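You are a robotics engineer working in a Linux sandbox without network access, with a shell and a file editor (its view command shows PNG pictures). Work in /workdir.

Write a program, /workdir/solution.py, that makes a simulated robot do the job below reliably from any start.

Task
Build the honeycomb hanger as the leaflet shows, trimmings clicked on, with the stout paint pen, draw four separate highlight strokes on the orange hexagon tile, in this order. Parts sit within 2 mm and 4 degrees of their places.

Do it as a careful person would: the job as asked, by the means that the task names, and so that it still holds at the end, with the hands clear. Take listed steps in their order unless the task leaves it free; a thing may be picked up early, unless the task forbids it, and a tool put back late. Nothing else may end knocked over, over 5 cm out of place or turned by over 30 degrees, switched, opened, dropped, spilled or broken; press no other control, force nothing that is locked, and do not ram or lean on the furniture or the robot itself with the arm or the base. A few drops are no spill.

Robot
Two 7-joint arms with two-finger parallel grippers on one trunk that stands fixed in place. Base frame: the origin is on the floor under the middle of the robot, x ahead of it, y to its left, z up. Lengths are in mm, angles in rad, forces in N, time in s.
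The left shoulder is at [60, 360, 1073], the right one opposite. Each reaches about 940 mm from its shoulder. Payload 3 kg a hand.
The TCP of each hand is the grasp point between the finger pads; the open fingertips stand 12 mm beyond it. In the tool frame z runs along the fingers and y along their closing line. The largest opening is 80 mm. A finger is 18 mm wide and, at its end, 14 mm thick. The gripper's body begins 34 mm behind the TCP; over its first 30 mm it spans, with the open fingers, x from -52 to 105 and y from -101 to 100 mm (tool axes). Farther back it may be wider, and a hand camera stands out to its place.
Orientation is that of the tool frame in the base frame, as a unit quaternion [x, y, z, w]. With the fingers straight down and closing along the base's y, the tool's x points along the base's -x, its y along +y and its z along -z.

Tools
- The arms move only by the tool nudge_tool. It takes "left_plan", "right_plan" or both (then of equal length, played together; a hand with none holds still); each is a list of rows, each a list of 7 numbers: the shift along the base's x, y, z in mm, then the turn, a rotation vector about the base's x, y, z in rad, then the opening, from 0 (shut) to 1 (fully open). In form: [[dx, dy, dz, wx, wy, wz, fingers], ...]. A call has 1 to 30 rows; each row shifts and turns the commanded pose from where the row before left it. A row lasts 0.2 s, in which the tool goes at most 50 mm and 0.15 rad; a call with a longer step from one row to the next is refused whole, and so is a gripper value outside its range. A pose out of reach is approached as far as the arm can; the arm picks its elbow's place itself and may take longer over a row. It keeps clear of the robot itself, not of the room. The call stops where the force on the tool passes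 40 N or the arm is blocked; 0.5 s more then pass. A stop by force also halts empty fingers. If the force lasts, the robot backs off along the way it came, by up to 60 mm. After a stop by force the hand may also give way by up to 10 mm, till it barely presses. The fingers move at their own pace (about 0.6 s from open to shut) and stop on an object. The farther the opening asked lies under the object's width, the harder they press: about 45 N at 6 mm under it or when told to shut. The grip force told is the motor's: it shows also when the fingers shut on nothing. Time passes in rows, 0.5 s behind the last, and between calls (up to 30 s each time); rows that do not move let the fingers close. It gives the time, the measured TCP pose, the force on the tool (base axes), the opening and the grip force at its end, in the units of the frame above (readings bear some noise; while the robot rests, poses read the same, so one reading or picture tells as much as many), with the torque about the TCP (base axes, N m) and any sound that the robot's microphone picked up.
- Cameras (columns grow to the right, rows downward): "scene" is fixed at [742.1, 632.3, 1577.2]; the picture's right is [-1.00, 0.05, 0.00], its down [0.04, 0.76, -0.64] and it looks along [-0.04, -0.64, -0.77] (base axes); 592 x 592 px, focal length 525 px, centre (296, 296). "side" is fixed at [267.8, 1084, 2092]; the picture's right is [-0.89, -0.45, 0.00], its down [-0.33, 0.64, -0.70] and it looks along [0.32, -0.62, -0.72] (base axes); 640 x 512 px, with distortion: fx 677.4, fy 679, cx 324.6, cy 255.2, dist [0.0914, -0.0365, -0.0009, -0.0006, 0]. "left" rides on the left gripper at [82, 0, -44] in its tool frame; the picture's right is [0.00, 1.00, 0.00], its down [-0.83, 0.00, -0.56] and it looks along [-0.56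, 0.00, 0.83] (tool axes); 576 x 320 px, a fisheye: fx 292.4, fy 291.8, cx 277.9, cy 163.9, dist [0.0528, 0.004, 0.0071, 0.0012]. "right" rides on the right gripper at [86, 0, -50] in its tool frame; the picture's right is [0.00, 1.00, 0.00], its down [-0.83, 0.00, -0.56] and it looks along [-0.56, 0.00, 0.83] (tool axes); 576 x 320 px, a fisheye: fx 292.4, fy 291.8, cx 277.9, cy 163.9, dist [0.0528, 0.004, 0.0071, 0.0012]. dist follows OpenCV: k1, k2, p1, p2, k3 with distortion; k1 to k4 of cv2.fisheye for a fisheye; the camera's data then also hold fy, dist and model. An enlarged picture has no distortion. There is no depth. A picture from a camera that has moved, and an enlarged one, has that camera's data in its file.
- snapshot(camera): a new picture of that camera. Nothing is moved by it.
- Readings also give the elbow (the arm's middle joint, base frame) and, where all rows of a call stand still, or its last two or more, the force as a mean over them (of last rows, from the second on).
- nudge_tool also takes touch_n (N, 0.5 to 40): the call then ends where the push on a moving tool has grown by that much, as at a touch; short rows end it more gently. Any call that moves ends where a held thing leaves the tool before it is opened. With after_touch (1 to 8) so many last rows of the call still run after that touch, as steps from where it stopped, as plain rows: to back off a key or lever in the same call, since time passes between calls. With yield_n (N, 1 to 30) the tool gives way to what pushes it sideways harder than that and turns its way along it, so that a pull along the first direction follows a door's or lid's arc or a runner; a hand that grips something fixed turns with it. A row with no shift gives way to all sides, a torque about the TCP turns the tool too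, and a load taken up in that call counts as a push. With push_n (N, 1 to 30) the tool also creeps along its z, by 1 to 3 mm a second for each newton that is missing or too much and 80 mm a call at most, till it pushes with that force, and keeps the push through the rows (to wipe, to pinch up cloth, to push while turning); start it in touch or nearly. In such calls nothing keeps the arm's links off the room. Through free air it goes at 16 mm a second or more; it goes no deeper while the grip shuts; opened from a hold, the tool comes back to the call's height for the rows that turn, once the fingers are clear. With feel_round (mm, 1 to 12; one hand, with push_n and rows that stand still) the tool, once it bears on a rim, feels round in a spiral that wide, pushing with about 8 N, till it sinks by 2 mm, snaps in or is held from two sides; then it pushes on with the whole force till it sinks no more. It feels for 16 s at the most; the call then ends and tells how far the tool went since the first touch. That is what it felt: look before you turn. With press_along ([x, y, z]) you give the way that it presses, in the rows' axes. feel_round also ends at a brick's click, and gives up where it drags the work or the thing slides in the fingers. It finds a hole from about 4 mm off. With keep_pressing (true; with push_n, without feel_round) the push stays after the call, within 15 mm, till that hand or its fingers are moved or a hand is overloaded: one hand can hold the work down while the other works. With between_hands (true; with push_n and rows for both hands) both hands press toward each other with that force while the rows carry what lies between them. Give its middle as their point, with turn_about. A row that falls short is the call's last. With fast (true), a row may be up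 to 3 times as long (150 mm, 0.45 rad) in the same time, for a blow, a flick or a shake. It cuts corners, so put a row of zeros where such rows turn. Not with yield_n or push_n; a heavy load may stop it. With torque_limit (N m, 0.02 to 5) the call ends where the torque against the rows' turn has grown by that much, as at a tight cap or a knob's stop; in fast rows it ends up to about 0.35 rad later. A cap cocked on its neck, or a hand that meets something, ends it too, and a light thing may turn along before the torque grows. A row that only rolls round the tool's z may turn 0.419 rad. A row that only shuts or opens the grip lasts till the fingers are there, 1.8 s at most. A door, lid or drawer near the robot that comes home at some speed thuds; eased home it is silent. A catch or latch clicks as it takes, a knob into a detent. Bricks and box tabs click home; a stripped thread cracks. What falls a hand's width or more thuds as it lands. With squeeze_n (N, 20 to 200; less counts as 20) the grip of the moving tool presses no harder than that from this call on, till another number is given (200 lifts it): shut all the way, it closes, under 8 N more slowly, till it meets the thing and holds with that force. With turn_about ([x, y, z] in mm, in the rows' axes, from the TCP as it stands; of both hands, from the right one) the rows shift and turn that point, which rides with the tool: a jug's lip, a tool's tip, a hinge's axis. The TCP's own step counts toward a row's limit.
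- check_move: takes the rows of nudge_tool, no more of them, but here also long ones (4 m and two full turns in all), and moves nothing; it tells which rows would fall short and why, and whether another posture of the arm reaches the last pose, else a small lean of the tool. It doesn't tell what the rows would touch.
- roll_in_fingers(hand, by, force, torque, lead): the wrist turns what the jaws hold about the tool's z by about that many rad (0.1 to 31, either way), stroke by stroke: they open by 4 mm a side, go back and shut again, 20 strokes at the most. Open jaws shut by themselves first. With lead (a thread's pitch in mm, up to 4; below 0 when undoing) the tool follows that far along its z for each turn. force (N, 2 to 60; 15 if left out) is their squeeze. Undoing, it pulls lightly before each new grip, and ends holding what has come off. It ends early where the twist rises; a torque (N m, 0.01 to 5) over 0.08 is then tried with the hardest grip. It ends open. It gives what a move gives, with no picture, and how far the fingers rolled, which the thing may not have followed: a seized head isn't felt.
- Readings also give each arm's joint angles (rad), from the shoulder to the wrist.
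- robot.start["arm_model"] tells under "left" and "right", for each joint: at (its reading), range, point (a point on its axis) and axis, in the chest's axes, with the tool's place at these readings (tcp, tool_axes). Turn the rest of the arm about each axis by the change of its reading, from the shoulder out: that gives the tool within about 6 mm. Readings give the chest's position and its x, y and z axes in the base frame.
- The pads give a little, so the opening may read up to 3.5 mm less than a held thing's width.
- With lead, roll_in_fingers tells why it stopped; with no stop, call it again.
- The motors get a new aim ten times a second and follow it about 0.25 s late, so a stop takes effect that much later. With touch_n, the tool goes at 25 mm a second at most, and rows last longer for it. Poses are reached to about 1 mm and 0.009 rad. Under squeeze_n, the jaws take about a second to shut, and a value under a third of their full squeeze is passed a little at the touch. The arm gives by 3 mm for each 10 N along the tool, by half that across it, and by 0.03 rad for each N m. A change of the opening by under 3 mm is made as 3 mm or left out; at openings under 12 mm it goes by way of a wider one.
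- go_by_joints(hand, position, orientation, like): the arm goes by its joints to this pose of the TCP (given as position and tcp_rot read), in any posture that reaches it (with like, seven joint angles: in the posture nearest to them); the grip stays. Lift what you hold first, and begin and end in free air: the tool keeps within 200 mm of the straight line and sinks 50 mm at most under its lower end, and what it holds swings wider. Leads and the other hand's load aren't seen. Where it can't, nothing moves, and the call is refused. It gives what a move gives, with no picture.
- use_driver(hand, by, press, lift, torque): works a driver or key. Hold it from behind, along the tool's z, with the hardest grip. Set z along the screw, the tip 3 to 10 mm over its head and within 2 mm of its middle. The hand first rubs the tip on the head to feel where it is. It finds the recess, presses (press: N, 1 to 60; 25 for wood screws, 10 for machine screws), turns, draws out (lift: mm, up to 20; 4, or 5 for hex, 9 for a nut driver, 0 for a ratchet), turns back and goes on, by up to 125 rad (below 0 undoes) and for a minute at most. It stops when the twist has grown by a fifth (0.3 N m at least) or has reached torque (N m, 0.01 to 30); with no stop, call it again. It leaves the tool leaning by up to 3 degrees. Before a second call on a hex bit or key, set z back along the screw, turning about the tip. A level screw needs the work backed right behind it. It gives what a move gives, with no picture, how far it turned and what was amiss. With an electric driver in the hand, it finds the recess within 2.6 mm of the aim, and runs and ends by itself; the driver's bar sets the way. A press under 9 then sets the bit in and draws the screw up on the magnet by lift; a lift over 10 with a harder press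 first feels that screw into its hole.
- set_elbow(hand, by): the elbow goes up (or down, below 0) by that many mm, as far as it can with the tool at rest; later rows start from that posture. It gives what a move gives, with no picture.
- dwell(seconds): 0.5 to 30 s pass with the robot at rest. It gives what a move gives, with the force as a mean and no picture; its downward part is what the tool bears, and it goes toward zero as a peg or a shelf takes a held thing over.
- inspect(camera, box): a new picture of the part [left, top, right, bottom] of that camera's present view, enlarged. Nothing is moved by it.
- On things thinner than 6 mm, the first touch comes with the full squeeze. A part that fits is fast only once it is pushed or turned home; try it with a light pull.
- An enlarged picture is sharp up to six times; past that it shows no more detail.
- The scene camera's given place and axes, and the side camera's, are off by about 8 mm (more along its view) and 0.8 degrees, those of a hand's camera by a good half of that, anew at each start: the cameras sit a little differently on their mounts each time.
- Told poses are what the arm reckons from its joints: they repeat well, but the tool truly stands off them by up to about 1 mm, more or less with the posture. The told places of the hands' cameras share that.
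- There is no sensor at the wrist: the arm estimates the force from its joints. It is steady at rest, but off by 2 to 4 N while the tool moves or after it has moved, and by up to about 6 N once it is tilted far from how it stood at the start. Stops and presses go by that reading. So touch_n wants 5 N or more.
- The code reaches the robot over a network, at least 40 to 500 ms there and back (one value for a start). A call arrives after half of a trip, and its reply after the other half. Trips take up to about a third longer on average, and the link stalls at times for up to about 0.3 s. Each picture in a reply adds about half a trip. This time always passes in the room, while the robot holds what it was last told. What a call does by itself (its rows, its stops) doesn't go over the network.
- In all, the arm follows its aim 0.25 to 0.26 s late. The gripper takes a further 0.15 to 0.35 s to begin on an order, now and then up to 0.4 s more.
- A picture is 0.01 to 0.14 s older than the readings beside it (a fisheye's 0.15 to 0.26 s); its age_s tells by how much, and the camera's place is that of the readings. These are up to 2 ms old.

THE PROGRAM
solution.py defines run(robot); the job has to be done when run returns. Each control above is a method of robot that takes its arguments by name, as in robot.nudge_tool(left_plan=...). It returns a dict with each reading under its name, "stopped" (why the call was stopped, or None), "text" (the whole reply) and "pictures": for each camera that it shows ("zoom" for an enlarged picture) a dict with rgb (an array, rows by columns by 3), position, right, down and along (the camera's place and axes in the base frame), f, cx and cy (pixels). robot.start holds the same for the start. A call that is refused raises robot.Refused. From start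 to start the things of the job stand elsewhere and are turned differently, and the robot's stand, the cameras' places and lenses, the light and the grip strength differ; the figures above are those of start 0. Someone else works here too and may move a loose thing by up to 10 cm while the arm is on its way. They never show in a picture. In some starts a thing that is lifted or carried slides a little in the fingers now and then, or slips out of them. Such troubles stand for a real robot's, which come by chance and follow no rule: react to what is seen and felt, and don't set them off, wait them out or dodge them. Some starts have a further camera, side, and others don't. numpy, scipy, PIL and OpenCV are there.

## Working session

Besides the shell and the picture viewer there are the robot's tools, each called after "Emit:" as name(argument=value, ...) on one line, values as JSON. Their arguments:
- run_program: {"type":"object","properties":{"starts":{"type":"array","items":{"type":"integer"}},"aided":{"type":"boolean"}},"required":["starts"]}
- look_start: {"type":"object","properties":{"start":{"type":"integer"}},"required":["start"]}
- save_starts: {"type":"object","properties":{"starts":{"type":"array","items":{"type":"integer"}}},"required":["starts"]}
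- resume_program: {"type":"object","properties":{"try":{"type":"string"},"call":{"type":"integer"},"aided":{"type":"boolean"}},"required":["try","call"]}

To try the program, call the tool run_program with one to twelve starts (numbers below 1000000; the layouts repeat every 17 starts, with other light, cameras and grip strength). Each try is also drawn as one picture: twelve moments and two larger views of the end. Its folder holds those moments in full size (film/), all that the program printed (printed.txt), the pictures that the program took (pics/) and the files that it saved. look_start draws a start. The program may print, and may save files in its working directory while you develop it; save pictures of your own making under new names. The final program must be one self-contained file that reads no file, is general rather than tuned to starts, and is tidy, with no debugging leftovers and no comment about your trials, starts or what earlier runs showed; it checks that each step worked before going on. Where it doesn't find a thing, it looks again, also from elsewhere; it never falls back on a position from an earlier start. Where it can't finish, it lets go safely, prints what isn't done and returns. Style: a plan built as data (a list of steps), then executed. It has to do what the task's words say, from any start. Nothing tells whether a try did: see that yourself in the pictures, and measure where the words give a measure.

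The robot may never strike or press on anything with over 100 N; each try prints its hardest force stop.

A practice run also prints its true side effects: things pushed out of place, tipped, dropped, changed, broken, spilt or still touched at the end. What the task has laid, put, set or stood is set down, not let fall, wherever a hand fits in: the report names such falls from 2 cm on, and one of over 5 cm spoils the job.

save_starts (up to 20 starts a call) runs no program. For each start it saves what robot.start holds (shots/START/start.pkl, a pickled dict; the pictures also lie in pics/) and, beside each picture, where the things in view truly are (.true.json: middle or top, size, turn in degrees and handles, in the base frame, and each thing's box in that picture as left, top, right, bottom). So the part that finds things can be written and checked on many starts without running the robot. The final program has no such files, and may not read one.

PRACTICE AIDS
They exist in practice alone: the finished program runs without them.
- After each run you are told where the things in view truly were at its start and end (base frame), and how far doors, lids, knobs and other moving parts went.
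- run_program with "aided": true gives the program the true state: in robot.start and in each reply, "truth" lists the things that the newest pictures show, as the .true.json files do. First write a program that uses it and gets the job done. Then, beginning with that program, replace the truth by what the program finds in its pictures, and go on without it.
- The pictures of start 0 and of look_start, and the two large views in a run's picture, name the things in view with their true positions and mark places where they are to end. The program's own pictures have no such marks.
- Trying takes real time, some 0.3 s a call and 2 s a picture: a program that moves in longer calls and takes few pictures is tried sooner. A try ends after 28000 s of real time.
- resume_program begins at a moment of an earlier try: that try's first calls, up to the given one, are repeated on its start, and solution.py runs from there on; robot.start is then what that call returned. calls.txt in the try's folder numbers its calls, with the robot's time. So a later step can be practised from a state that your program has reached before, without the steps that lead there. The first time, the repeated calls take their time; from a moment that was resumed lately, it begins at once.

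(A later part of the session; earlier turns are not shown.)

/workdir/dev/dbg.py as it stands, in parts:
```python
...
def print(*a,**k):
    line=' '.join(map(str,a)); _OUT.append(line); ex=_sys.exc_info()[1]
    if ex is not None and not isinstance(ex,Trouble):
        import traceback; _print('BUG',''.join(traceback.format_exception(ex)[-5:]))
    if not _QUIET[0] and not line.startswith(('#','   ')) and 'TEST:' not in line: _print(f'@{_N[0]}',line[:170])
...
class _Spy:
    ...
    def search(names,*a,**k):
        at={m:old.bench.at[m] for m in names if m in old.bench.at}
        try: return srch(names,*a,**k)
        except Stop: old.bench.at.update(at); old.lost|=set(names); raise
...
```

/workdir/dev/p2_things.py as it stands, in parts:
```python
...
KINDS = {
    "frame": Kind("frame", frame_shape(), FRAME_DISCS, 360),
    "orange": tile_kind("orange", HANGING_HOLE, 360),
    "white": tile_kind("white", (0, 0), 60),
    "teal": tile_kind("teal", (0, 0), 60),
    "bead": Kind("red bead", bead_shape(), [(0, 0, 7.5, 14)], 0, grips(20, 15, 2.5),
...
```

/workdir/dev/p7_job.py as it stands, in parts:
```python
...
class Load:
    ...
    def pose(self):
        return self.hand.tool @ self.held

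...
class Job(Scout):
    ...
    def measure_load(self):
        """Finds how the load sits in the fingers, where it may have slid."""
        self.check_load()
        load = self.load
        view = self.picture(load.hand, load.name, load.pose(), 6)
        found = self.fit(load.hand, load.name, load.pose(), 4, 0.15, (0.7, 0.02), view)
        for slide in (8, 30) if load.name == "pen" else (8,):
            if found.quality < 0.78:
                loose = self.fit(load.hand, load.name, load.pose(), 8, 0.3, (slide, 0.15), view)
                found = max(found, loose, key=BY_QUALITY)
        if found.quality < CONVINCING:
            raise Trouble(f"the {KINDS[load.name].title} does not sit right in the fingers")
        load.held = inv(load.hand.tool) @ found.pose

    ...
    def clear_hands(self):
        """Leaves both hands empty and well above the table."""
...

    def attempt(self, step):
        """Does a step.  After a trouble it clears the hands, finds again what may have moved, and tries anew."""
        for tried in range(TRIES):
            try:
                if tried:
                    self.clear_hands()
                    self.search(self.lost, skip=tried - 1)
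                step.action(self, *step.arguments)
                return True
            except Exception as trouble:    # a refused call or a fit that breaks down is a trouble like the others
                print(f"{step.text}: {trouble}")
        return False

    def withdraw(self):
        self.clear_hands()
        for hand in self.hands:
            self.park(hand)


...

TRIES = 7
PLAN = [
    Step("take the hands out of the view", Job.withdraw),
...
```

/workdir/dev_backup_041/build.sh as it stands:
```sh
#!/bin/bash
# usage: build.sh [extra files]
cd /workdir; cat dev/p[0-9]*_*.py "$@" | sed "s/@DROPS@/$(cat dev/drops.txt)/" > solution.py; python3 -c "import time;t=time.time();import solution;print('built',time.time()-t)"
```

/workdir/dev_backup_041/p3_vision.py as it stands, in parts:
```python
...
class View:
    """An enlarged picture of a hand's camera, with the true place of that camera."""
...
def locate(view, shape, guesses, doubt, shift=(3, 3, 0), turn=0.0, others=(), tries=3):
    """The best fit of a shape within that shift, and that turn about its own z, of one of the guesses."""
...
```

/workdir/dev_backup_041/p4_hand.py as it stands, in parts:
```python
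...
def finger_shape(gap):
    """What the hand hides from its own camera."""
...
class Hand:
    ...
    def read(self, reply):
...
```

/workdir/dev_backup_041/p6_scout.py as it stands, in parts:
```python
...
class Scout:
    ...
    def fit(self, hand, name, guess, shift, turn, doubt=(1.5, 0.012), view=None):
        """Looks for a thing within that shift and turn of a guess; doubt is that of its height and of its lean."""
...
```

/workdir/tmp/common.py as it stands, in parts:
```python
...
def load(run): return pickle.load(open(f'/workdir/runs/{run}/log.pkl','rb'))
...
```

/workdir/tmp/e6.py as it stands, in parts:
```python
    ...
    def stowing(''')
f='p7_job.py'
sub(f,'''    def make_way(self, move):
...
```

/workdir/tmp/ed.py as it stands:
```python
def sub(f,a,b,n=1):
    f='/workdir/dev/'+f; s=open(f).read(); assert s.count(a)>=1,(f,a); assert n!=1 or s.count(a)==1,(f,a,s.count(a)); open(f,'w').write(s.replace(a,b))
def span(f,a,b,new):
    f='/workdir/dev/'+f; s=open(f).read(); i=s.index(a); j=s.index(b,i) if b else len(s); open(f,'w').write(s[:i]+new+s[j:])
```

```bash
cd /workdir && for s in 3 6; do echo == $s; awk -F'[# ]' '($2>=290 && $2<=330) || !/^#/' runs/042_start$s/debug.txt | grep -v "approach miss\|MOVE" | cut -c1-200 | sed 's/stops so far.*//' | head -60; done
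```

```text
== 3
click the red bead on: TEST: dropped
the red bead fell
PUSH bead left [686.98  27.26 774.7 ] h30 t0 by [ 11.   -19.05]
#290 L102 sight<take<fetch_pen r pen q0.90 n0 [ 822.  -379.6  750.6] yaw-13.1 lean0.0 d2.4 err(fwd,left,up) [0.25 0.26 1.65] 0.0 0.1s
#291 t476 take<fetch_pen<draw r 1r  -> [ 822.3 -378.7  886.1] [47.   0.3] gap 29.0 0 F [ 0.8  1.8 -0.1]  
#292 t479 take<fetch_pen<draw r 9r {'touch_n': 10} -> [ 821.8 -379.5  854.5] [47.   0.2] gap 29.0 0 F [-1.  -0.2  0.3]  
#293 L103 sight<take<fetch_pen r pen q0.87 n0 [ 822.1 -379.8  750.2] yaw-13.1 lean0.1 d0.5 err(fwd,left,up) [0.2  0.04 1.16] 0.0 0.1s
#294 t481 grip<take<fetch_pen r 5r  -> [ 821.8 -379.6  854.6] [47.   0.2] gap 15.7 42 F [-0.9  0.1  0.1]  
#295 L104 measure_load<take_up<_slide_up r pen q0.85 n0 [ 822.2 -379.9  750.1] yaw-13.1 lean0.2 d0.1 err(fwd,left,up) [ 0.18 -0.06  1.12] 0.0 0.1s
#296 t483 grip<_slide_up<fetch_pen r 5r  -> [ 821.8 -379.6  854.6] [47.   0.2] gap 29.6 0 F [-1.  -0.1  0.2]  
#297 t484 _slide_up<fetch_pen<draw r 4r  -> [ 821.8 -379.8  876.5] [47.   0.2] gap 29.6 0 F [-0.4  1.5 -1.7]  
#298 t486 grip<_slide_up<fetch_pen r 5r  -> [ 821.8 -379.7  876.5] [47.   0.2] gap 14.2 42 F [-0.5  1.7 -1.8]  
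#299 t488 settle_grip<_slide_up<fetch_pen r 3r  -> [ 821.8 -379.7  876.5] [47.   0.2] gap 14.2 42 F [-0.5  1.9 -1.7]  
TEST: slid
#300 t489 once<fetch_pen<draw r 4r  -> [ 821.7 -379.5  905.4] [47.   0.2] gap 14.2 42 F [-0.9  2.4 -1. ]  
#301 t490 settle_grip<gone<check_load r 3r  -> [ 821.7 -379.5  905.4] [47.   0.2] gap 14.2 42 F [-0.8  2.3 -1. ]  
#302 L105 measure_load<check_pen<fetch_pen r pen q0.43 n0 [ 824.3 -377.   801.2] yaw-13.1 lean1.2 d3.6 err(fwd,left,up) [ 3.78  0.39 23.23] 0.0 0.1s
#302 L105 measure_load<check_pen<fetch_pen r pen q0.46 n0 [ 826.8 -374.9  794.6] yaw-13.1 lean1.1 d9.3 err(fwd,left,up) [ 7.   -0.   16.62] 0.0 0.1s
#302 L105 measure_load<check_pen<fetch_pen r pen q0.60 n0 [ 822.9 -378.5  774.3] yaw-13.1 lean2.4 d26.7 err(fwd,left,up) [ 1.66  0.35 -3.71] 0.0 0.1s
draw stroke 1: the pen does not sit right in the fingers
#303 t492 carry<return_pen<set_down r 5r  -> [ 823.7 -378.2  917.1] [47.   0.2] gap 14.2 43 F [ 0.   1.2 -1.7]  
#304 L106 measure_load<return_pen<set_down r pen q0.43 n0 [ 825.9 -375.9  813.1] yaw-13.1 lean0.5 d3.2 err(fwd,left,up) [ 2.78  0.03 23.05] 0.0 0.1s
#304 L106 measure_load<return_pen<set_down r pen q0.44 n0 [ 829.6 -372.6  805.4] yaw-13.1 lean0.5 d10.9 err(fwd,left,up) [ 7.79 -0.44 15.39] 0.0 0.1s
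#304 L106 measure_load<return_pen<set_down r pen q0.73 n0 [ 824.4 -378.   790.4] yaw-13.1 lean0.2 d22.2 err(fwd,left,up) [ 0.27 -0.31  0.4 ] 0.0 0.1s
#305 L107 sight<return_pen<set_down r stand q0.96 n0 [ 822.4 -379.3  741.5] yaw-13.2 lean0.3 d1.8 err(fwd,left,up) [ 1.46 -0.53  1.47] -0.2 0.2s
#306 t494 approach<_approach<return_pen r 4r  -> [ 821.2 -379.9  922.2] [47.   0.4] gap 14.2 42 F [ 0.3  0.8 -1.9]  
#307 t496 approach<_approach<return_pen r 4r  -> [ 821.6 -380.1  919.6] [47.   0.2] gap 14.2 41 F [-0.6  0.2 -1. ]  
#308 t497 approach<_approach<return_pen r 4r  -> [ 821.5 -379.4  916.3] [47.   0.4] gap 14.2 41 F [ 1.   1.  -0.6]  
#309 t503 lower<return_pen<set_down r 24r {'touch_n': 8} -> [ 821.7 -378.7  876.3] [47.   0.5] gap 14.2 41 F [0.2 0.3 0.1] TOUCH 
#310 t505 grip<let_go<return_pen r 5r  -> [ 821.4 -379.   876. ] [47.   0.5] gap 29.1 0 F [ 0.9 -0.4 -0.1]  
#311 t506 let_go<return_pen<set_down r 6r  -> [ 821.1 -379.2  941.2] [47.   0.4] gap 29.1 0 F [0.9 2.  1. ]  
#312 L108 sight<return_pen<set_down r pen q0.91 n0 [ 821.2 -378.6  750.8] yaw-13.1 lean0.2 d2.1 err(fwd,left,up) [-0.25 -0.55  1.79] 0.0 0.1s
#313 t508 travel<take<fetch_pen r 4r  -> [ 821.1 -378.4  920.3] [47.   0.3] gap 29.1 0 F [-0.7  0.3 -2.2]  
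#314 L109 sight<take<fetch_pen r pen q0.89 n0 [ 821.3 -378.2  751.1] yaw-13.1 lean0.2 d0.5 err(fwd,left,up) [ 0.11 -0.37  2.11] 0.0 0.1s
#315 t510 take<fetch_pen<draw r 1r  -> [ 820.5 -378.3  884.8] [46.5 -0.2] gap 29.1 0 F [-0.6  0.8 -1.6]  
#316 t512 take<fetch_pen<draw r 9r {'touch_n': 10} -> [ 820.9 -378.4  854.1] [46.5 -0.2] gap 29.1 0 F [0.7 0.6 0. ]  
#317 L110 sight<take<fetch_pen r pen q0.86 n0 [ 821.3 -378.3  750.4] yaw-13.1 lean0.1 d0.8 err(fwd,left,up) [-0.02 -0.4   1.36] 0.0 0.1s
#318 t514 grip<take<fetch_pen r 5r  -> [ 820.9 -378.4  854.2] [46.5 -0.2] gap 15.7 42 F [0.7 0.6 0. ]  
#319 L111 measure_load<take_up<_slide_up r pen q0.86 n0 [ 821.2 -378.2  750.3] yaw-13.1 lean0.1 d0.1 err(fwd,left,up) [ 0.01 -0.26  1.31] 0.0 0.1s
#320 t516 grip<_slide_up<fetch_pen r 5r  -> [ 820.9 -378.4  854.2] [46.5 -0.2] gap 29.6 0 F [1.  0.6 0.1]  
#321 t518 _slide_up<fetch_pen<draw r 3r  -> [ 821.  -378.3  867.7] [46.5 -0.2] gap 29.6 0 F [-0.6  0.9 -0.9]  
#322 t520 grip<_slide_up<fetch_pen r 5r  -> [ 821.  -378.2  867.5] [46.5 -0.2] gap 15.7 42 F [-1.   0.6 -0.9]  
#323 t521 settle_grip<_slide_up<fetch_pen r 3r  -> [ 821.  -378.2  867.5] [46.5 -0.2] gap 15.7 42 F [-0.8  0.7 -0.8]  
TEST: slid
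#324 t522 once<fetch_pen<draw r 5r  -> [ 820.5 -378.4  905.5] [46.5 -0.2] gap 15.7 42 F [-0.1  1.5  0.1]  
#325 L112 measure_load<check_pen<fetch_pen r pen q0.42 n0 [ 822.3 -376.3  802. ] yaw-13.1 lean1.2 d2.4 err(fwd,left,up) [ 2.11  0.2  14.96] 0.0 0.1s
#325 L112 measure_load<check_pen<fetch_pen r pen q0.49 n0 [ 829.1 -369.8  800.2] yaw-13.1 lean3.7 d11.9 err(fwd,left,up) [11.57 -0.21 13.16] 0.0 0.1s
#325 L112 measure_load<check_pen<fetch_pen r pen q0.82 n0 [ 820.6 -377.9  788.7] yaw-13.1 lean0.4 d13.0 err(fwd,left,up) [-0.23  0.35  1.66] 0.0 0.1s
draw stroke 1: the pen has slid in the fingers
#326 t525 carry<return_pen<set_down r 5r  -> [ 823.3 -379.3  930. ] [47.  -0.3] gap 15.7 42 F [-0.1  0.  -0.3]  
#327 L113 measure_load<return_pen<set_down r pen q0.87 n0 [ 823.2 -378.9  813.3] yaw-12.6 lean0.5 d0.2 err(fwd,left,up) [ 0.19 -0.11  2.35] 0.0 0.1s
#328 L114 sight<return_pen<set_down r stand q0.99 n0 [ 821.8 -378.4  741.4] yaw-13.1 lean0.2 d1.1 err(fwd,left,up) [1.76 0.51 1.43] -0.1 0.2s
#329 t528 approach<_approach<return_pen r 9r  -> [ 823.  -378.8  912.6] [47.  -0.8] gap 15.7 42 F [ 0.7 -1.  -1.1]  
#330 t529 approach<_approach<return_pen r 4r  -> [ 822.  -378.   909.1] [47.  -0.7] gap 15.7 42 F [-0.9  1.6 -0.6]  
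draw stroke 1: TEST: dropped
the pen fell
draw stroke 1: the right hand did not get there (stopped in row 17 (right hand): the held thing left the tool; the commanded pose is now the measured one)
the pen fell
draw stroke 1: the right hand did not get there (stopped in row 6 (right hand): the held thing left the tool; the commanded pose is now the measured one)
the pen fell
== 6
click the red bead on: TEST: dropped
the red bead fell
#290 t465 grip<_slide_up<fetch_pen r 5r  -> [ 787.9 -325.4  853.6] [42.6 -0.2] gap 30.2 0 F [-0.1  0.5  1.6]  
#291 t466 _slide_up<fetch_pen<draw r 4r  -> [ 788.1 -325.2  875.8] [42.6 -0.2] gap 30.2 0 F [ 0.  -1.5 -0.7]  
#292 t468 grip<_slide_up<fetch_pen r 5r  -> [ 788.1 -325.2  875.7] [42.6 -0.2] gap 14.3 30 F [ 0.  -1.4 -0.7]  
#293 t469 settle_grip<_slide_up<fetch_pen r 3r  -> [ 788.1 -325.2  875.7] [42.6 -0.2] gap 14.3 31 F [ 0.1 -1.4 -0.8]  
TEST: slid
#294 t471 once<fetch_pen<draw r 4r  -> [ 788.  -325.2  905.6] [42.6 -0.2] gap 14.3 31 F [-0.9 -0.7 -0.7]  
#295 t472 settle_grip<gone<check_load r 3r  -> [ 787.9 -325.2  905.4] [42.6 -0.2] gap 14.3 31 F [-0.9 -0.8 -0.6]  
#296 L102 measure_load<check_pen<fetch_pen r pen q0.44 n0 [ 789.5 -323.6  801.3] yaw-37.2 lean0.6 d3.0 err(fwd,left,up) [ 2.83 -0.67 22.29] 0.0 0.1s
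#296 L102 measure_load<check_pen<fetch_pen r pen q0.59 n0 [ 792.5 -320.7  799.7] yaw-37.2 lean7.2 d7.3 err(fwd,left,up) [ 6.99 -0.56 20.66] 0.0 0.1s
#296 L102 measure_load<check_pen<fetch_pen r pen q0.59 n0 [ 785.  -327.2  785.5] yaw-37.2 lean1.6 d15.9 err(fwd,left,up) [-2.95 -0.33  6.45] 0.0 0.1s
draw stroke 1: the pen does not sit right in the fingers
#297 t474 carry<return_pen<set_down r 5r  -> [ 789.  -325.9  915.7] [43.1  0.2] gap 14.3 30 F [-0.2 -0.5  0. ]  
#298 L103 measure_load<return_pen<set_down r pen q0.46 n0 [ 790.6 -323.4  811.9] yaw-36.7 lean1.3 d2.9 err(fwd,left,up) [ 2.25  0.13 22.92] 0.0 0.1s
#298 L103 measure_load<return_pen<set_down r pen q0.54 n0 [ 790.3 -323.5  813.5] yaw-36.7 lean2.6 d3.3 err(fwd,left,up) [ 1.94  0.2  24.48] 0.0 0.1s
#298 L103 measure_load<return_pen<set_down r pen q0.55 n0 [ 785.9 -327.3  797. ] yaw-36.7 lean1.6 d14.8 err(fwd,left,up) [-3.86  0.41  7.98] 0.0 0.1s
draw stroke 1: the pen does not sit right in the fingers
#299 t476 carry<set_down<clear_hands r 5r  -> [ 787.2 -325.8  914.6] [42.6  0.2] gap 14.3 30 F [0.6 0.  1.1]  
#300 t480 lower<set_down<clear_hands r 30r {'touch_n': 8} -> [ 787.  -325.2  875.3] [42.6 -0.3] gap 14.3 30 F [ 0.3 -0.9  2.9] TOUCH 
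#301 t482 grip<let_go<set_down r 5r  -> [ 787.  -325.1  875.3] [42.6 -0.3] gap 29.3 0 F [ 0.2 -0.7  2.8]  
#302 t484 let_go<set_down<clear_hands r 6r  -> [ 787.  -325.2  940.5] [42.6 -0.3] gap 29.3 0 F [ 0.9 -0.8  1. ]  
#303 t487 travel<overlook<search r 10r  -> [ 619.5 -150.2 1090.2] [0.2 0.3] gap 79.6 0 F [ 0.3 -0.7  0.5]  
#305 L105 sight_stowed_pen<pick_out_stray<search r pen q0.95 n0 [ 785.9 -323.7  751. ] yaw-37.2 lean0.4 d3.1 err(fwd,left,up) [-0.05  1.27  1.99] 0.0 0.1s
#306 t490 travel<take<fetch_pen r 10r  -> [ 785.7 -324.1  919.6] [42.7 -0.2] gap 29.1 0 F [-0.3 -2.1  0.9]  
#307 L106 sight<take<fetch_pen r pen q0.96 n0 [ 786.1 -325.3  749.8] yaw-37.2 lean0.3 d2.0 err(fwd,left,up) [-0.1  -0.3   0.83] 0.0 0.1s
#308 t491 take<fetch_pen<draw r 1r  -> [ 785.2 -325.2  883.1] [42.7  0.1] gap 29.1 0 F [ 0.8 -1.1  0.9]  
#309 t494 take<fetch_pen<draw r 9r {'touch_n': 10} -> [ 785.6 -325.2  853.7] [42.8  0.1] gap 29.1 0 F [-0.3 -0.4  1.3]  
#310 L107 sight<take<fetch_pen r pen q0.98 n0 [ 785.9 -325.8  749.5] yaw-37.2 lean0.2 d0.6 err(fwd,left,up) [-0.56 -0.52  0.48] 0.0 0.1s
#311 t496 grip<take<fetch_pen r 5r  -> [ 785.6 -325.2  853.8] [42.8  0.1] gap 15.3 31 F [-0.3 -0.4  1.2]  
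#312 L108 measure_load<take_up<_slide_up r pen q0.95 n0 [ 786.1 -325.8  749.5] yaw-37.2 lean0.3 d0.2 err(fwd,left,up) [-0.43 -0.66  0.52] 0.0 0.1s
#313 t498 grip<_slide_up<fetch_pen r 5r  -> [ 785.6 -325.2  853.8] [42.8  0.1] gap 30.2 0 F [-0.3 -0.4  1.1]  
#314 t499 _slide_up<fetch_pen<draw r 3r  -> [ 785.3 -325.1  866.2] [42.8  0.1] gap 30.2 0 F [ 1.  -0.6 -0.3]  
#315 t501 grip<_slide_up<fetch_pen r 5r  -> [ 785.3 -325.1  866.2] [42.7  0.1] gap 15.3 31 F [ 1.2 -0.5 -0.3]  
#316 t502 settle_grip<_slide_up<fetch_pen r 3r  -> [ 785.3 -325.1  866.2] [42.7  0.1] gap 15.3 31 F [ 1.  -0.6 -0.4]  
TEST: slid
#317 t504 once<fetch_pen<draw r 5r  -> [ 785.4 -325.5  905.3] [42.7  0.1] gap 15.3 30 F [ 0.  -1.3 -1.2]  
#318 L109 measure_load<check_pen<fetch_pen r pen q0.42 n0 [ 789.4 -322.2  801.7] yaw-37.3 lean1.7 d5.2 err(fwd,left,up) [ 4.38 -0.27 13.7 ] 0.0 0.1s
#318 L109 measure_load<check_pen<fetch_pen r pen q0.55 n0 [ 791.9 -319.7  808.1] yaw-37.3 lean7.9 d11.3 err(fwd,left,up) [ 7.94 -0.14 20.09] 0.0 0.1s
#318 L109 measure_load<check_pen<fetch_pen r pen q0.94 n0 [ 786.  -325.1  788.9] yaw-37.3 lean0.4 d12.1 err(fwd,left,up) [-0.1  -0.04  0.93] 0.0 0.1s
draw stroke 1: the pen has slid in the fingers
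#319 t506 carry<return_pen<set_down r 5r  -> [ 788.1 -324.1  928.2] [42.7 -0.3] gap 15.3 31 F [ 0.1 -0.6 -0.4]  
#320 L110 measure_load<return_pen<set_down r pen q0.92 n0 [ 788.2 -324.6  812.3] yaw-37.3 lean0.2 d0.5 err(fwd,left,up) [-0.31 -0.57  1.29] 0.0 0.1s
#321 L111 sight<return_pen<set_down r stand q1.00 n0 [ 786.9 -325.   740.3] yaw-37.4 lean0.1 d1.5 err(fwd,left,up) [ 1.4 -1.3  0.3] -0.4 0.2s
#322 t509 approach<_approach<return_pen r 9r  -> [ 788.3 -324.1  910.5] [42.7 -0.5] gap 15.3 31 F [-0.9 -0.7  2.7]  
#323 t510 approach<_approach<return_pen r 4r  -> [ 787.1 -324.2  907.4] [42.7 -0.7] gap 15.2 30 F [-0.1 -0.6  0.9]  
#324 t512 approach<_approach<return_pen r 4r  -> [ 786.9 -325.2  904. ] [42.7 -0.6] gap 15.2 31 F [ 0.2 -0.8  0.8]  
#325 t517 lower<return_pen<set_down r 24r {'touch_n': 8} -> [ 787.3 -325.1  866.2] [42.7 -0.3] gap 15.2 31 F [-0.2 -0.2  1.5] TOUCH 
#326 t519 grip<let_go<return_pen r 5r  -> [ 787.4 -325.1  866.2] [42.7 -0.3] gap 29.1 0 F [-0.1 -0.2  1.5]  
#327 t521 let_go<return_pen<set_down r 6r  -> [ 787.  -324.9  931.6] [42.7 -0.3] gap 29.1 0 F [-0.8 -1.3  0.7]  
#328 L112 sight<return_pen<set_down r pen q0.97 n0 [ 787.2 -325.6  749.6] yaw-37.3 lean0.1 d0.7 err(fwd,left,up) [-0.21 -0.57  0.58] 0.0 0.1s
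#329 t523 travel<take<fetch_pen r 4r  -> [ 787.3 -325.   917.8] [42.7 -0.3] gap 29.1 0 F [-0.2 -1.7  0.2]  
#330 L113 sight<take<fetch_pen r pen q0.96 n0 [ 787.5 -325.7  749.6] yaw-37.3 lean0.2 d0.3 err(fwd,left,up) [-0.14 -0.84  0.59] 0.0 0.1s
draw stroke 1: TEST: dropped
the pen fell
done
```

```bash
cd /workdir && awk -F'[# ]' '/^#/{n=$2} n>=352 && n<=470' runs/042_start3/debug.txt | grep -v "approach miss" | cut -c1-210 | sed 's/stops so far.*//' | grep -v "travel<\|let_go" | head -120
```

```text
#352 t567 settle_grip<wrapped<draw r 3r  -> [621.  -22.2 968.5] [-5.6 -0.1] gap 0.0 32 F [ 0.   1.2 -1.1]  
draw stroke 1: TEST: dropped
#353 t568 settle_grip<gone<clear_hands r 3r  -> [621.  -22.2 968.5] [-5.6 -0.1] gap 0.0 32 F [ 0.   1.  -1.6]  
the pen fell
#356 L122 sight_stowed_pen<pick_out_stray<search r pen q0.05 n0 [ 821.4 -378.9  750.4] yaw-13.1 lean0.1 d0.7 err(fwd,left,up) [  1.42 -70.73  12.41] 0.0 0.1s
#357 L123 FALLEN pick_out_stray<search<attempt r pen at [ 850. -340.  741.] mid [ 865.9 -322.7  749. ] yaw111 lean89 true ([866.0, -324.0, 748.0], -70.0, 90, [738.0, 757.0]) 6.7s
   MOVE stand right heading-13 Grip(heading=0.0, width=60, tips=28, x=0.0, y=0.0, tilt=0.2617993877991494, rough=False) lift0 -> [ 692.11 -503.16  741.43]
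#359 L124 sight<take<shift r stand q0.99 n0 [ 821.8 -378.6  741.1] yaw-13.0 lean0.1 d0.4 err(fwd,left,up) [0.47 1.53 1.11] 0.0 0.2s
#360 t584 take<shift<_logged_shift r 1r  -> [ 821.8 -378.5  813.1] [-13.1  15.1] gap 73.0 0 F [-1.2  2.7 -0.5]  
#361 t586 take<shift<_logged_shift r 9r {'touch_n': 10} -> [ 821.7 -379.2  782.8] [-13.1  15.1] gap 73.0 0 F [-0.4 -0.3 -0.5]  
#362 L125 sight<take<shift r stand q0.98 n0 [ 822.1 -378.6  741.3] yaw-12.9 lean0.0 d0.3 err(fwd,left,up) [0.76 1.62 1.25] 0.1 0.1s
#363 t588 grip<take<shift r 5r  -> [ 821.7 -378.7  783.2] [-13.2  15.1] gap 57.4 41 F [-0.1  1.6 -1.6]  
#364 t592 shift<_logged_shift<make_way r 13r  -> [ 691.3 -502.8  783. ] [-13.2  15.1] gap 57.4 42 F [-2.   2.7 -0.8]  
#365 t592 shift<_logged_shift<make_way r 2r  -> [ 691.6 -503.1  782.9] [-13.2  15.1] gap 57.4 41 F [-1.9  1.  -1. ]  
#368 L126 sight<shift<_logged_shift r stand q0.99 n0 [ 692.5 -502.6  741. ] yaw-13.3 lean0.1 d0.7 err(fwd,left,up) [1.38 0.77 0.96] -0.3 0.4s
   MOVE pen right heading20 Grip(heading=-1.5707963267948966, width=15.8, tips=22.0, x=0.0, y=0.0, tilt=0.0, rough=False) lift32 -> [ 832.23 -383.41  748.52]
#371 L127 sight<take<shift r pen q0.96 n0 [ 807.5 -344.   748.4] yaw110.2 lean89.9 d0.4 err(fwd,left,up) [-61.82   1.49  10.44] 0.0 0.1s
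#372 t606 take<shift<_logged_shift r 1r  -> [ 832.8 -334.9  786.6] [19.8 -0.1] gap 29.1 0 F [-1.1 -0.5 -1.9]  
#373 t609 take<shift<_logged_shift r 9r {'touch_n': 10} -> [ 833.1 -335.   755.6] [19.8 -0.2] gap 29.1 0 F [-0.1  0.3 -0.7]  
#374 L128 sight<take<shift r pen q0.89 n0 [ 807.3 -344.4  748.9] yaw110.2 lean90.1 d0.6 err(fwd,left,up) [-62.09   0.72  10.94] 0.0 0.1s
#375 t611 grip<take<shift r 5r  -> [ 833.  -334.9  755.5] [19.8 -0.2] gap 14.1 42 F [-0.2  0.2 -0.5]  
#376 t615 shift<_logged_shift<make_way r 16r  -> [ 822.4 -358.   788.6] [111.    0.1] gap 14.1 42 F [-0.5  1.5 -0.1]  
#377 t619 shift<_logged_shift<make_way r 13r {'touch_n': 8} -> [ 823.  -359.   755.7] [110.9   0.1] gap 14.1 42 F [-0.9  0.5 -0.8] TOUCH 
#380 L129 FALLEN find_again<shift<_logged_shift r pen at [ 811. -326.  749.] mid [ 810.2 -325.7  748.9] yaw-159 lean89 true ([810.0, -326.0, 748.0], 21.0, 90, [738.0, 757.0]) 6.7s
#383 L130 sight<take<pick_up_pen r pen q0.93 n0 [ 833.  -384.3  747.8] yaw-158.9 lean89.3 d0.6 err(fwd,left,up) [-62.72  -0.72   9.84] 0.0 0.1s
#384 t635 take<pick_up_pen<return_pen r 1r  -> [ 797.5 -293.7  789.2] [111.  -43.8] gap 29.1 0 F [0.5 1.4 0. ]  
#385 t637 take<pick_up_pen<return_pen r 9r {'touch_n': 10} -> [ 797.7 -293.8  759. ] [111.  -43.8] gap 29.1 0 F [-1.2  2.5  0.1]  
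#386 L131 sight<take<pick_up_pen r pen q0.91 n0 [ 832.9 -384.3  748. ] yaw-159.0 lean89.5 d0.2 err(fwd,left,up) [-62.68  -0.47  10.02] 0.0 0.1s
#387 t639 grip<take<pick_up_pen r 5r  -> [ 797.7 -293.9  759.1] [111.  -43.8] gap 14.1 41 F [-1.3  2.4  0. ]  
#388 L132 measure_load<take_up<_slide_up r pen q0.93 n0 [ 833.1 -384.4  748. ] yaw-158.7 lean89.5 d0.3 err(fwd,left,up) [-62.76  -0.6   10.02] 0.0 0.1s
#389 t646 carry<return_pen<draw r 26r  -> [ 681.4 -499.9  909.1] [-13.3  45.9] gap 14.1 41 F [-0.4  3.8 -2.3]  
#390 L133 measure_load<return_pen<draw r pen q0.76 n0 [ 692.6 -503.1  809.7] yaw76.6 lean0.6 d2.5 err(fwd,left,up) [0.58 0.07 0.71] 0.0 0.1s
#390 L133 measure_load<return_pen<draw r pen q0.80 n0 [ 691.5 -503.   809.7] yaw76.6 lean0.4 d2.3 err(fwd,left,up) [-0.47 -0.1   0.66] 0.0 0.1s
#391 L134 sight<return_pen<draw r stand q1.00 n0 [ 692.1 -502.9  740.8] yaw-13.3 lean0.0 d0.5 err(fwd,left,up) [1.08 0.4  0.78] -0.3 0.2s
#392 t648 approach<_approach<return_pen r 7r  -> [ 682.4 -500.5  894. ] [-13.3  45.8] gap 14.1 41 F [-2.7  1.1 -2.4]  
#393 t649 approach<_approach<return_pen r 3r  -> [ 682.6 -500.6  891.5] [-13.3  45.8] gap 14.1 41 F [-2.1  1.4 -2.1]  
#394 t651 approach<_approach<return_pen r 4r  -> [ 681.7 -500.4  888.2] [-13.3  45.8] gap 14.1 41 F [-1.9  1.3 -0.5]  
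#395 t656 lower<return_pen<draw r 24r {'touch_n': 8} -> [ 681.5 -500.4  849.3] [-13.2  46.1] gap 14.1 42 F [-2.7  1.8 -2.1] TOUCH 
#398 L135 sight<return_pen<draw r pen q0.74 n0 [ 691.7 -503.   751. ] yaw76.7 lean1.9 d1.2 err(fwd,left,up) [0.71 0.16 1.98] 0.0 0.1s
#401 L136 sight<take<fetch_pen r pen q0.89 n0 [ 690.6 -503.1  750.3] yaw76.7 lean0.4 d1.3 err(fwd,left,up) [-0.38  0.15  1.33] 0.0 0.1s
#402 t665 take<fetch_pen<draw r 1r  -> [ 691.  -502.7  885.2] [36.8  0. ] gap 29.0 0 F [ 0.8  0.7 -2. ]  
#403 t668 take<fetch_pen<draw r 9r {'touch_n': 10} -> [ 691.7 -502.5  854.1] [36.8  0. ] gap 29.0 0 F [-0.1  0.9 -1.2]  
#404 L137 sight<take<fetch_pen r pen q0.90 n0 [ 691.1 -503.   750.3] yaw76.7 lean0.2 d0.5 err(fwd,left,up) [ 0.1  -0.06  1.28] 0.0 0.1s
#405 t670 grip<take<fetch_pen r 5r  -> [ 691.7 -502.5  854.1] [36.8  0. ] gap 15.5 42 F [-0.2  0.9 -1. ]  
#406 L138 measure_load<take_up<_slide_up r pen q0.87 n0 [ 691.4 -503.2  750.3] yaw76.7 lean0.1 d0.3 err(fwd,left,up) [ 0.17 -0.39  1.27] 0.0 0.1s
#407 t672 fetch_pen<draw<attempt r 7r  -> [ 690.9 -503.1  905.4] [36.8  0. ] gap 15.5 41 F [-0.2  0.8 -1.5]  
#408 L139 measure_load<check_pen<fetch_pen r pen q0.87 n0 [ 690.6 -503.6  801.6] yaw76.7 lean0.1 d0.2 err(fwd,left,up) [-0.65 -0.28  1.57] 0.0 0.1s
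#409 t676 carry<fetch_pen<draw r 30r  -> [ 650.9 -211.   901.6] [12.5 -0. ] gap 0.0 32 F [0.3 0.  0.1] the held thing left the tool; the commanded pose is now the  heard: thud
draw stroke 1: the right hand did not get there (stopped in row 17 (right hand): the held thing left the tool; the commanded pose is now the measured one)
#410 t677 settle_grip<gone<clear_hands r 3r  -> [ 651.2 -211.3  901.7] [12.6 -0. ] gap 0.0 31 F [-0.1  0.5 -1.2]  
the pen fell
#411 t678 clear_hands<attempt<run r 1r  -> [ 650.8 -211.4  915.2] [12.6 -0. ] gap 0.0 31 F [-0.9  0.  -2.7]  
#414 L141 sight_stowed_pen<pick_out_stray<search r pen q0.12 n0 [ 683.7 -494.4  749.9] yaw-13.3 lean0.7 d11.9 err(fwd,left,up) [  23.11 -315.49   12.94] 0.0 0.1s
#415 L142 FALLEN pick_out_stray<search<attempt r pen at [ 665. -184.  741.] mid [ 659.6 -178.3  749.8] yaw177 lean88 true ([660.0, -179.0, 748.0], 176.0, 90, [737.0, 759.0]) 5.7s
   MOVE pen right heading86 Grip(heading=-1.5707963267948966, width=15.8, tips=42.0, x=0.0, y=0.0, tilt=-0.767944870877505, rough=False) lift32 -> [ 631.57 -262.41  748.52]
#417 L143 sight<take<shift r pen q0.92 n0 [ 655.  -241.   747.7] yaw175.9 lean89.4 d0.8 err(fwd,left,up) [-62.15   0.88  10.74] 0.0 0.1s
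#418 t693 take<shift<_logged_shift r 1r  -> [ 658.7 -193.7  789.3] [ 85.6 -44.4] gap 29.0 0 F [-0.2  1.1  0.8]  
#419 t696 take<shift<_logged_shift r 9r {'touch_n': 10} -> [ 659.2 -194.3  759.9] [ 85.6 -43.8] gap 29.0 0 F [0.  0.7 3.7]  
#420 L144 sight<take<shift r pen q0.92 n0 [ 655.4 -240.4  748.7] yaw176.0 lean90.8 d0.9 err(fwd,left,up) [-61.59  -0.19  11.75] 0.0 0.1s
#421 t698 grip<take<shift r 5r  -> [ 658.8 -194.3  760. ] [ 85.5 -43.9] gap 13.9 42 F [-0.2  1.3  2.4]  
#422 t700 shift<_logged_shift<make_way r 6r  -> [ 634.  -215.5  790.7] [ 86.6 -43.7] gap 13.9 41 F [ 0.7  3.7 -2.4]  
#423 t703 shift<_logged_shift<make_way r 13r {'touch_n': 8} -> [ 633.8 -215.   759.8] [ 86.9 -43.4] gap 13.9 42 F [1.  2.7 0.8] TOUCH 
#426 L145 FALLEN find_again<shift<_logged_shift r pen at [ 635. -199.  749.] mid [ 636.6 -199.3  748.9] yaw178 lean89 true ([636.0, -199.0, 748.0], 177.0, 90, [736.0, 759.0]) 5.2s
#429 L146 sight<take<pick_up_pen r pen q0.90 n0 [ 632.9 -261.6  747.6] yaw177.6 lean89.4 d0.8 err(fwd,left,up) [-62.63  -0.3   11.55] 0.0 0.2s
#430 t716 take<pick_up_pen<return_pen r 1r  -> [ 638.1 -165.1  790. ] [ 86.9 -36.6] gap 29.0 0 F [1.5 1.6 0.3]  
#431 t719 take<pick_up_pen<return_pen r 9r {'touch_n': 10} -> [ 638.5 -164.9  758.6] [ 86.9 -36.6] gap 29.0 0 F [-0.5  1.3 -0.7]  
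#432 L147 sight<take<pick_up_pen r pen q0.92 n0 [ 633.4 -261.8  747.9] yaw177.6 lean89.5 d0.7 err(fwd,left,up) [-62.87  -0.79  11.86] 0.0 0.1s
#433 t721 grip<take<pick_up_pen r 5r  -> [ 638.5 -165.   758.7] [ 86.9 -36.6] gap 14.1 42 F [-0.3  1.4 -0.4]  
#434 L148 measure_load<take_up<_slide_up r pen q0.96 n0 [ 633.5 -261.8  747.8] yaw177.7 lean89.5 d0.5 err(fwd,left,up) [-62.86  -0.84  11.8 ] 0.0 0.1s
#435 t724 carry<return_pen<draw r 24r  -> [ 636.4 -223.3  811.6] [ 71.4 -22.9] gap 0.0 32 F [0.4 1.7 1.3] the held thing left the tool; the commanded pose is now the  
draw stroke 1: the right hand did not get there (stopped in row 6 (right hand): the held thing left the tool; the commanded pose is now the measured one)
#436 t725 settle_grip<gone<clear_hands r 3r  -> [ 636.4 -223.2  811.7] [ 71.4 -23. ] gap 0.0 32 F [0.6 1.7 1.5]  
the pen fell
#437 t727 clear_hands<attempt<run r 7r  -> [ 636.7 -222.9  916.1] [ 71.4 -22.9] gap 0.0 32 F [ 0.3  1.1 -0.1]  
#440 L150 sight_stowed_pen<pick_out_stray<search r pen q0.17 n0 [ 687.5 -496.3  750. ] yaw-13.3 lean1.3 d8.1 err(fwd,left,up) [ 247.71 -129.82   12.95] 0.0 0.1s
#441 L151 FALLEN pick_out_stray<search<attempt r pen at [ 626. -255.  741.] False true ([628.0, -223.0, 748.0], 170.0, 90, [737.0, 759.0]) 5.7s
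#445 L153 sight_stowed_pen<pick_out_stray<search l pen q0.00 n0 [ 692.1 -502.9  749.8] yaw-13.3 lean0.0 d0.0 err(fwd,left,up) [  65.82 -279.47   12.78] 0.0 0.0s
#449 L155 sight_stowed_pen<pick_out_stray<search r pen q0.34 n0 [ 690.4 -502.5  750.9] yaw-13.3 lean1.0 d2.1 err(fwd,left,up) [-173.58 -227.76   13.89] 0.0 0.1s
#450 L156 FALLEN pick_out_stray<search<attempt r pen at [ 630. -221.  741.] mid [ 628.2 -223.8  748.9] yaw170 lean89 true ([628.0, -223.0, 748.0], 170.0, 90, [737.0, 759.0]) 6.1s
#452 L157 sight<take<pick_up_pen r pen q0.91 n0 [ 617.3 -284.9  747.7] yaw170.2 lean89.3 d0.8 err(fwd,left,up) [-62.79   0.03  10.72] 0.0 0.2s
#453 t761 take<pick_up_pen<return_pen r 1r  -> [ 634.  -188.9  789.8] [ 80.2 -43.9] gap 29.1 0 F [-0.4  2.4  2.1]  
#454 t763 take<pick_up_pen<return_pen r 9r {'touch_n': 10} -> [ 634.3 -188.8  758.7] [ 80.2 -43.8] gap 29.1 0 F [-0.3  1.4 -0.1]  
#455 L158 sight<take<pick_up_pen r pen q0.90 n0 [ 617.7 -284.8  748.2] yaw170.1 lean89.5 d0.4 err(fwd,left,up) [-62.61  -0.3   11.16] 0.0 0.1s
#456 t765 grip<take<pick_up_pen r 5r  -> [ 634.3 -188.9  758.8] [ 80.2 -43.8] gap 14.2 42 F [-0.3  1.5  0. ]  
#457 L159 measure_load<take_up<_slide_up r pen q0.93 n0 [ 617.7 -284.8  748.1] yaw170.1 lean89.5 d0.3 err(fwd,left,up) [-62.68  -0.3   11.07] 0.0 0.1s
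#458 t771 carry<return_pen<draw r 23r  -> [ 683.4 -504.8  909.5] [ 7.1 45.6] gap 14.2 42 F [-1.2  0.3 -1.1]  
#459 L160 measure_load<return_pen<draw r pen q0.79 n0 [ 692.8 -503.5  812. ] yaw96.9 lean0.3 d0.3 err(fwd,left,up) [-0.27 -0.5   0.05] 0.0 0.1s
#460 L161 sight<return_pen<draw r stand q1.00 n0 [ 692.1 -503.4  740.1] yaw-13.3 lean0.3 d0.9 err(fwd,left,up) [ 1.05 -0.54  0.08] -0.3 0.2s
#461 t774 approach<_approach<return_pen r 9r  -> [ 682.8 -504.2  891.5] [ 7. 46.] gap 14.2 42 F [-2.   1.6 -2.4]  
#462 t776 approach<_approach<return_pen r 4r  -> [ 682.8 -504.9  888.3] [ 7.  46.1] gap 14.2 42 F [ 0.2  0.9 -1.9]  
#463 t777 approach<_approach<return_pen r 3r  -> [ 681.9 -504.7  885.5] [ 7.1 45.6] gap 14.2 42 F [-1.1  0.8 -0.6]  
#464 t782 lower<return_pen<draw r 24r {'touch_n': 8} -> [ 682.  -504.7  846.7] [ 7.1 45.9] gap 14.2 42 F [-2.1  1.5 -1.8] TOUCH 
#467 L162 sight<return_pen<draw r pen q0.93 n0 [ 691.2 -503.8  749.3] yaw96.9 lean0.1 d0.9 err(fwd,left,up) [-0.78  0.29  0.34] 0.0 0.1s
#470 L163 sight<take<fetch_pen r pen q0.99 n0 [ 691.  -503.9  750.3] yaw96.9 lean0.1 d1.0 err(fwd,left,up) [-0.73  0.71  1.31] 0.0 0.1s
```

```bash
cd /workdir && python3 - <<'E'
import sys; sys.path.insert(0,'tmp')
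from ed import *
sub('p7_job.py','''        for slide in (8, 30) if load.name == "pen" else (8,):
            if found.quality < 0.78:
                loose = self.fit(load.hand, load.name, load.pose(), 8, 0.3, (slide, 0.15), view)
''','''        for slide in (0, 10, 20, 28) if load.name == "pen" else (0,):
            if found.quality < 0.78:
                loose = self.fit(load.hand, load.name, load.pose() @ pose(z=-slide), 8, 0.3, (8, 0.15), view)
''')
span('p7_job.py','    def attempt(self, step):','    def withdraw','''    def attempt(self, step):
        """Does a step.  After a trouble it clears the hands, finds again what may have moved, and tries anew."""
        troubles = []
        while len(troubles) < TRIES and all(troubles.count(trouble) < REPEATS for trouble in troubles):
            try:
                if troubles:
                    self.clear_hands()
                    self.search(self.lost, skip=len(troubles) - 1)
                step.action(self, *step.arguments)
                return True
            except Exception as trouble:    # a refused call or a fit that breaks down is a trouble like the others
                print(f"{step.text}: {trouble}")
                troubles.append(str(trouble))
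        return False

''')
sub('p7_job.py','TRIES = 7\n','TRIES, REPEATS = 12, 5      # a step is given up after so many troubles, or so many of the same one\n')
E
: > dev/drops.txt; dev/build.sh dev/dbg.py; cat tmp/replay.py; cat tmp/same.py
```

```text
built 0.7860119342803955
"""replay(run, call): runs that try's own solution on its tape up to a call; gives the bench as plain data."""
import pickle,sys,glob,cv2,numpy as np,os
class Stop(BaseException): pass
def replay(run,call):
    d=glob.glob('/workdir/runs/'+run+'*')[0]; f=f'/workdir/tmp/state_{run}_{call}.pkl'
    if os.path.exists(f): return pickle.load(open(f,'rb'))
    src=open(d+'/solution.py').read().split('import pickle as _pk')[0]; G={'print':lambda *a:None}; exec(compile(src,'sol','exec'),G)
    tape=pickle.load(open(d+'/tape.pkl','rb')); un=lambda rep:{**rep,'pictures':{c:{**p,'rgb':cv2.imdecode(p['rgb'],1)} for c,p in rep['pictures'].items()}}
    class R:
        start=un(tape[0][2]); Refused=KeyError; n=0
        def __getattr__(s,name):
            def fn(**k):
                if s.n>=call: raise Stop
                s.n+=1; assert tape[s.n][0]==name; return un(tape[s.n][2])
            return fn
    job=G['Job'](R())
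    try: all(job.attempt(s) for s in G['PLAN']); job.attempt(G['LEAVE'])
    except Stop: pass
    st={k:v for k,v in vars(job.bench).items() if k!='tabulated'}; pickle.dump(st,open(f,'wb')); return st
def bench_of(run,call,G):
    b=G['Bench'](740); vars(b).update(replay(run,call)); return b
def hands_of(G):
    class R: start=pickle.load(open('/workdir/shots/0/start.pkl','rb'))
    return [G['Hand'](R,s) for s in('left','right')]
"""same.py RUN..: the current code, replayed on a tape, must make the same calls."""
import pickle,sys,glob,cv2,numpy as np
src=''.join(open(f).read() for f in sorted(glob.glob('/workdir/dev/p[0-9]*_*.py')))
for run in sys.argv[1:]:
    d=glob.glob('/workdir/runs/'+run+'*')[0]; out=[]; G={'print':lambda *a:out.append(' '.join(map(str,a)))}; exec(compile(src,'sol','exec'),G)
    tape=pickle.load(open(d+'/tape.pkl','rb')); un=lambda rep:{**rep,'pictures':{c:{**p,'rgb':cv2.imdecode(p['rgb'],1)} for c,p in rep['pictures'].items()}}
    class Stop(BaseException): pass
    class R:
        start=un(tape[0][2]); Refused=KeyError; n=0
        def __getattr__(s,name):
            def fn(**k):
                s.n+=1; nm,k0,rep=tape[s.n]
                same=nm==name and k.keys()==k0.keys() and all(k[a]==k0[a] if isinstance(k[a],str) else np.shape(k[a])==np.shape(k0[a]) and np.allclose(k[a],k0[a],atol=1e-3) for a in k)
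                if not same: print(run,'DIVERGED at',s.n,name,nm); raise Stop
                return un(rep)
            return fn
    r=R()
    try: G['run'](r); print(run,'same',r.n,len(tape)-1,out)
    except Stop: print(out)
```

```bash
cd /workdir && cat > tmp/slid.py <<'E'
import pickle,sys,cv2,numpy as np
src=''.join(open(f).read() for f in sorted(__import__('glob').glob('/workdir/dev/p[0-9]*_*.py'))); exec(src)
for run,calls in (('042_start3',(302,304,325)),('042_start6',(296,298,318))):
    tape=pickle.load(open(f'/workdir/runs/{run}/tape.pkl','rb')); log=pickle.load(open(f'/workdir/runs/{run}/log.pkl','rb'))
    for c in calls:
        e=[e for e in log if e['call']==c][0]; p=dict(tape[c][2]['pictures']['zoom']); p['rgb']=cv2.imdecode(p['rgb'],1)
        v=View(p,e['tool'],e['camera'],[(finger_shape(e['gap']),e['tool'])]); g=e['guess']; out=[]
        for slide in (0,10,20,28):
            f=locate(v,KINDS['pen'].shape,[g@pose(z=-slide)],np.array([8,8,8,.15,.15,.001]),(8,8,8),0)
            out.append((round(f.quality,2),np.round(f.pose[:3,3]-e['truth'][:3,3],1).tolist()))
        print(run,c,out)
E
python3 tmp/slid.py
```

```text
042_start3 302 [(np.float64(0.46), [4.8, 5.1, 16.6]), (np.float64(0.47), [6.8, 6.8, 16.8]), (np.float64(0.84), [0.3, 0.5, 1.5]), (np.float64(0.84), [0.3, 0.5, 1.5])]
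042_start3 304 [(np.float64(0.44), [5.6, 5.4, 15.4]), (np.float64(0.82), [0.3, -0.2, 1.3]), (np.float64(0.82), [0.3, -0.2, 1.2]), (np.float64(0.82), [0.3, -0.2, 1.2])]
042_start3 325 [(np.float64(0.49), [8.1, 8.2, 13.2]), (np.float64(0.81), [-0.4, 0.1, 1.7]), (np.float64(0.81), [-0.4, 0.1, 1.7]), (np.float64(0.6), [3.9, 4.4, -9.5])]
042_start6 296 [(np.float64(0.59), [5.5, 4.3, 20.7]), (np.float64(0.94), [0.3, -0.2, 1.0]), (np.float64(0.94), [0.3, -0.2, 1.0]), (np.float64(0.94), [0.3, -0.2, 1.0])]
042_start6 298 [(np.float64(0.54), [1.3, 1.5, 24.5]), (np.float64(0.87), [-0.7, 0.1, 1.9]), (np.float64(0.93), [-0.6, 0.2, 1.3]), (np.float64(0.93), [-0.6, 0.2, 1.3])]
042_start6 318 [(np.float64(0.55), [5.9, 5.3, 20.1]), (np.float64(0.94), [-0.0, -0.1, 1.0]), (np.float64(0.94), [-0.0, -0.1, 1.0]), (np.float64(0.63), [1.7, 1.7, -2.8])]
```

```bash
cd /workdir; cat dev/drops.txt; grep -c "_DROPS=''" solution.py; df -h /workdir | tail -1; du -sh runs
```

```text
1
/dev/vda        252G  6.9G   75G   9% /
5.3G	runs
```

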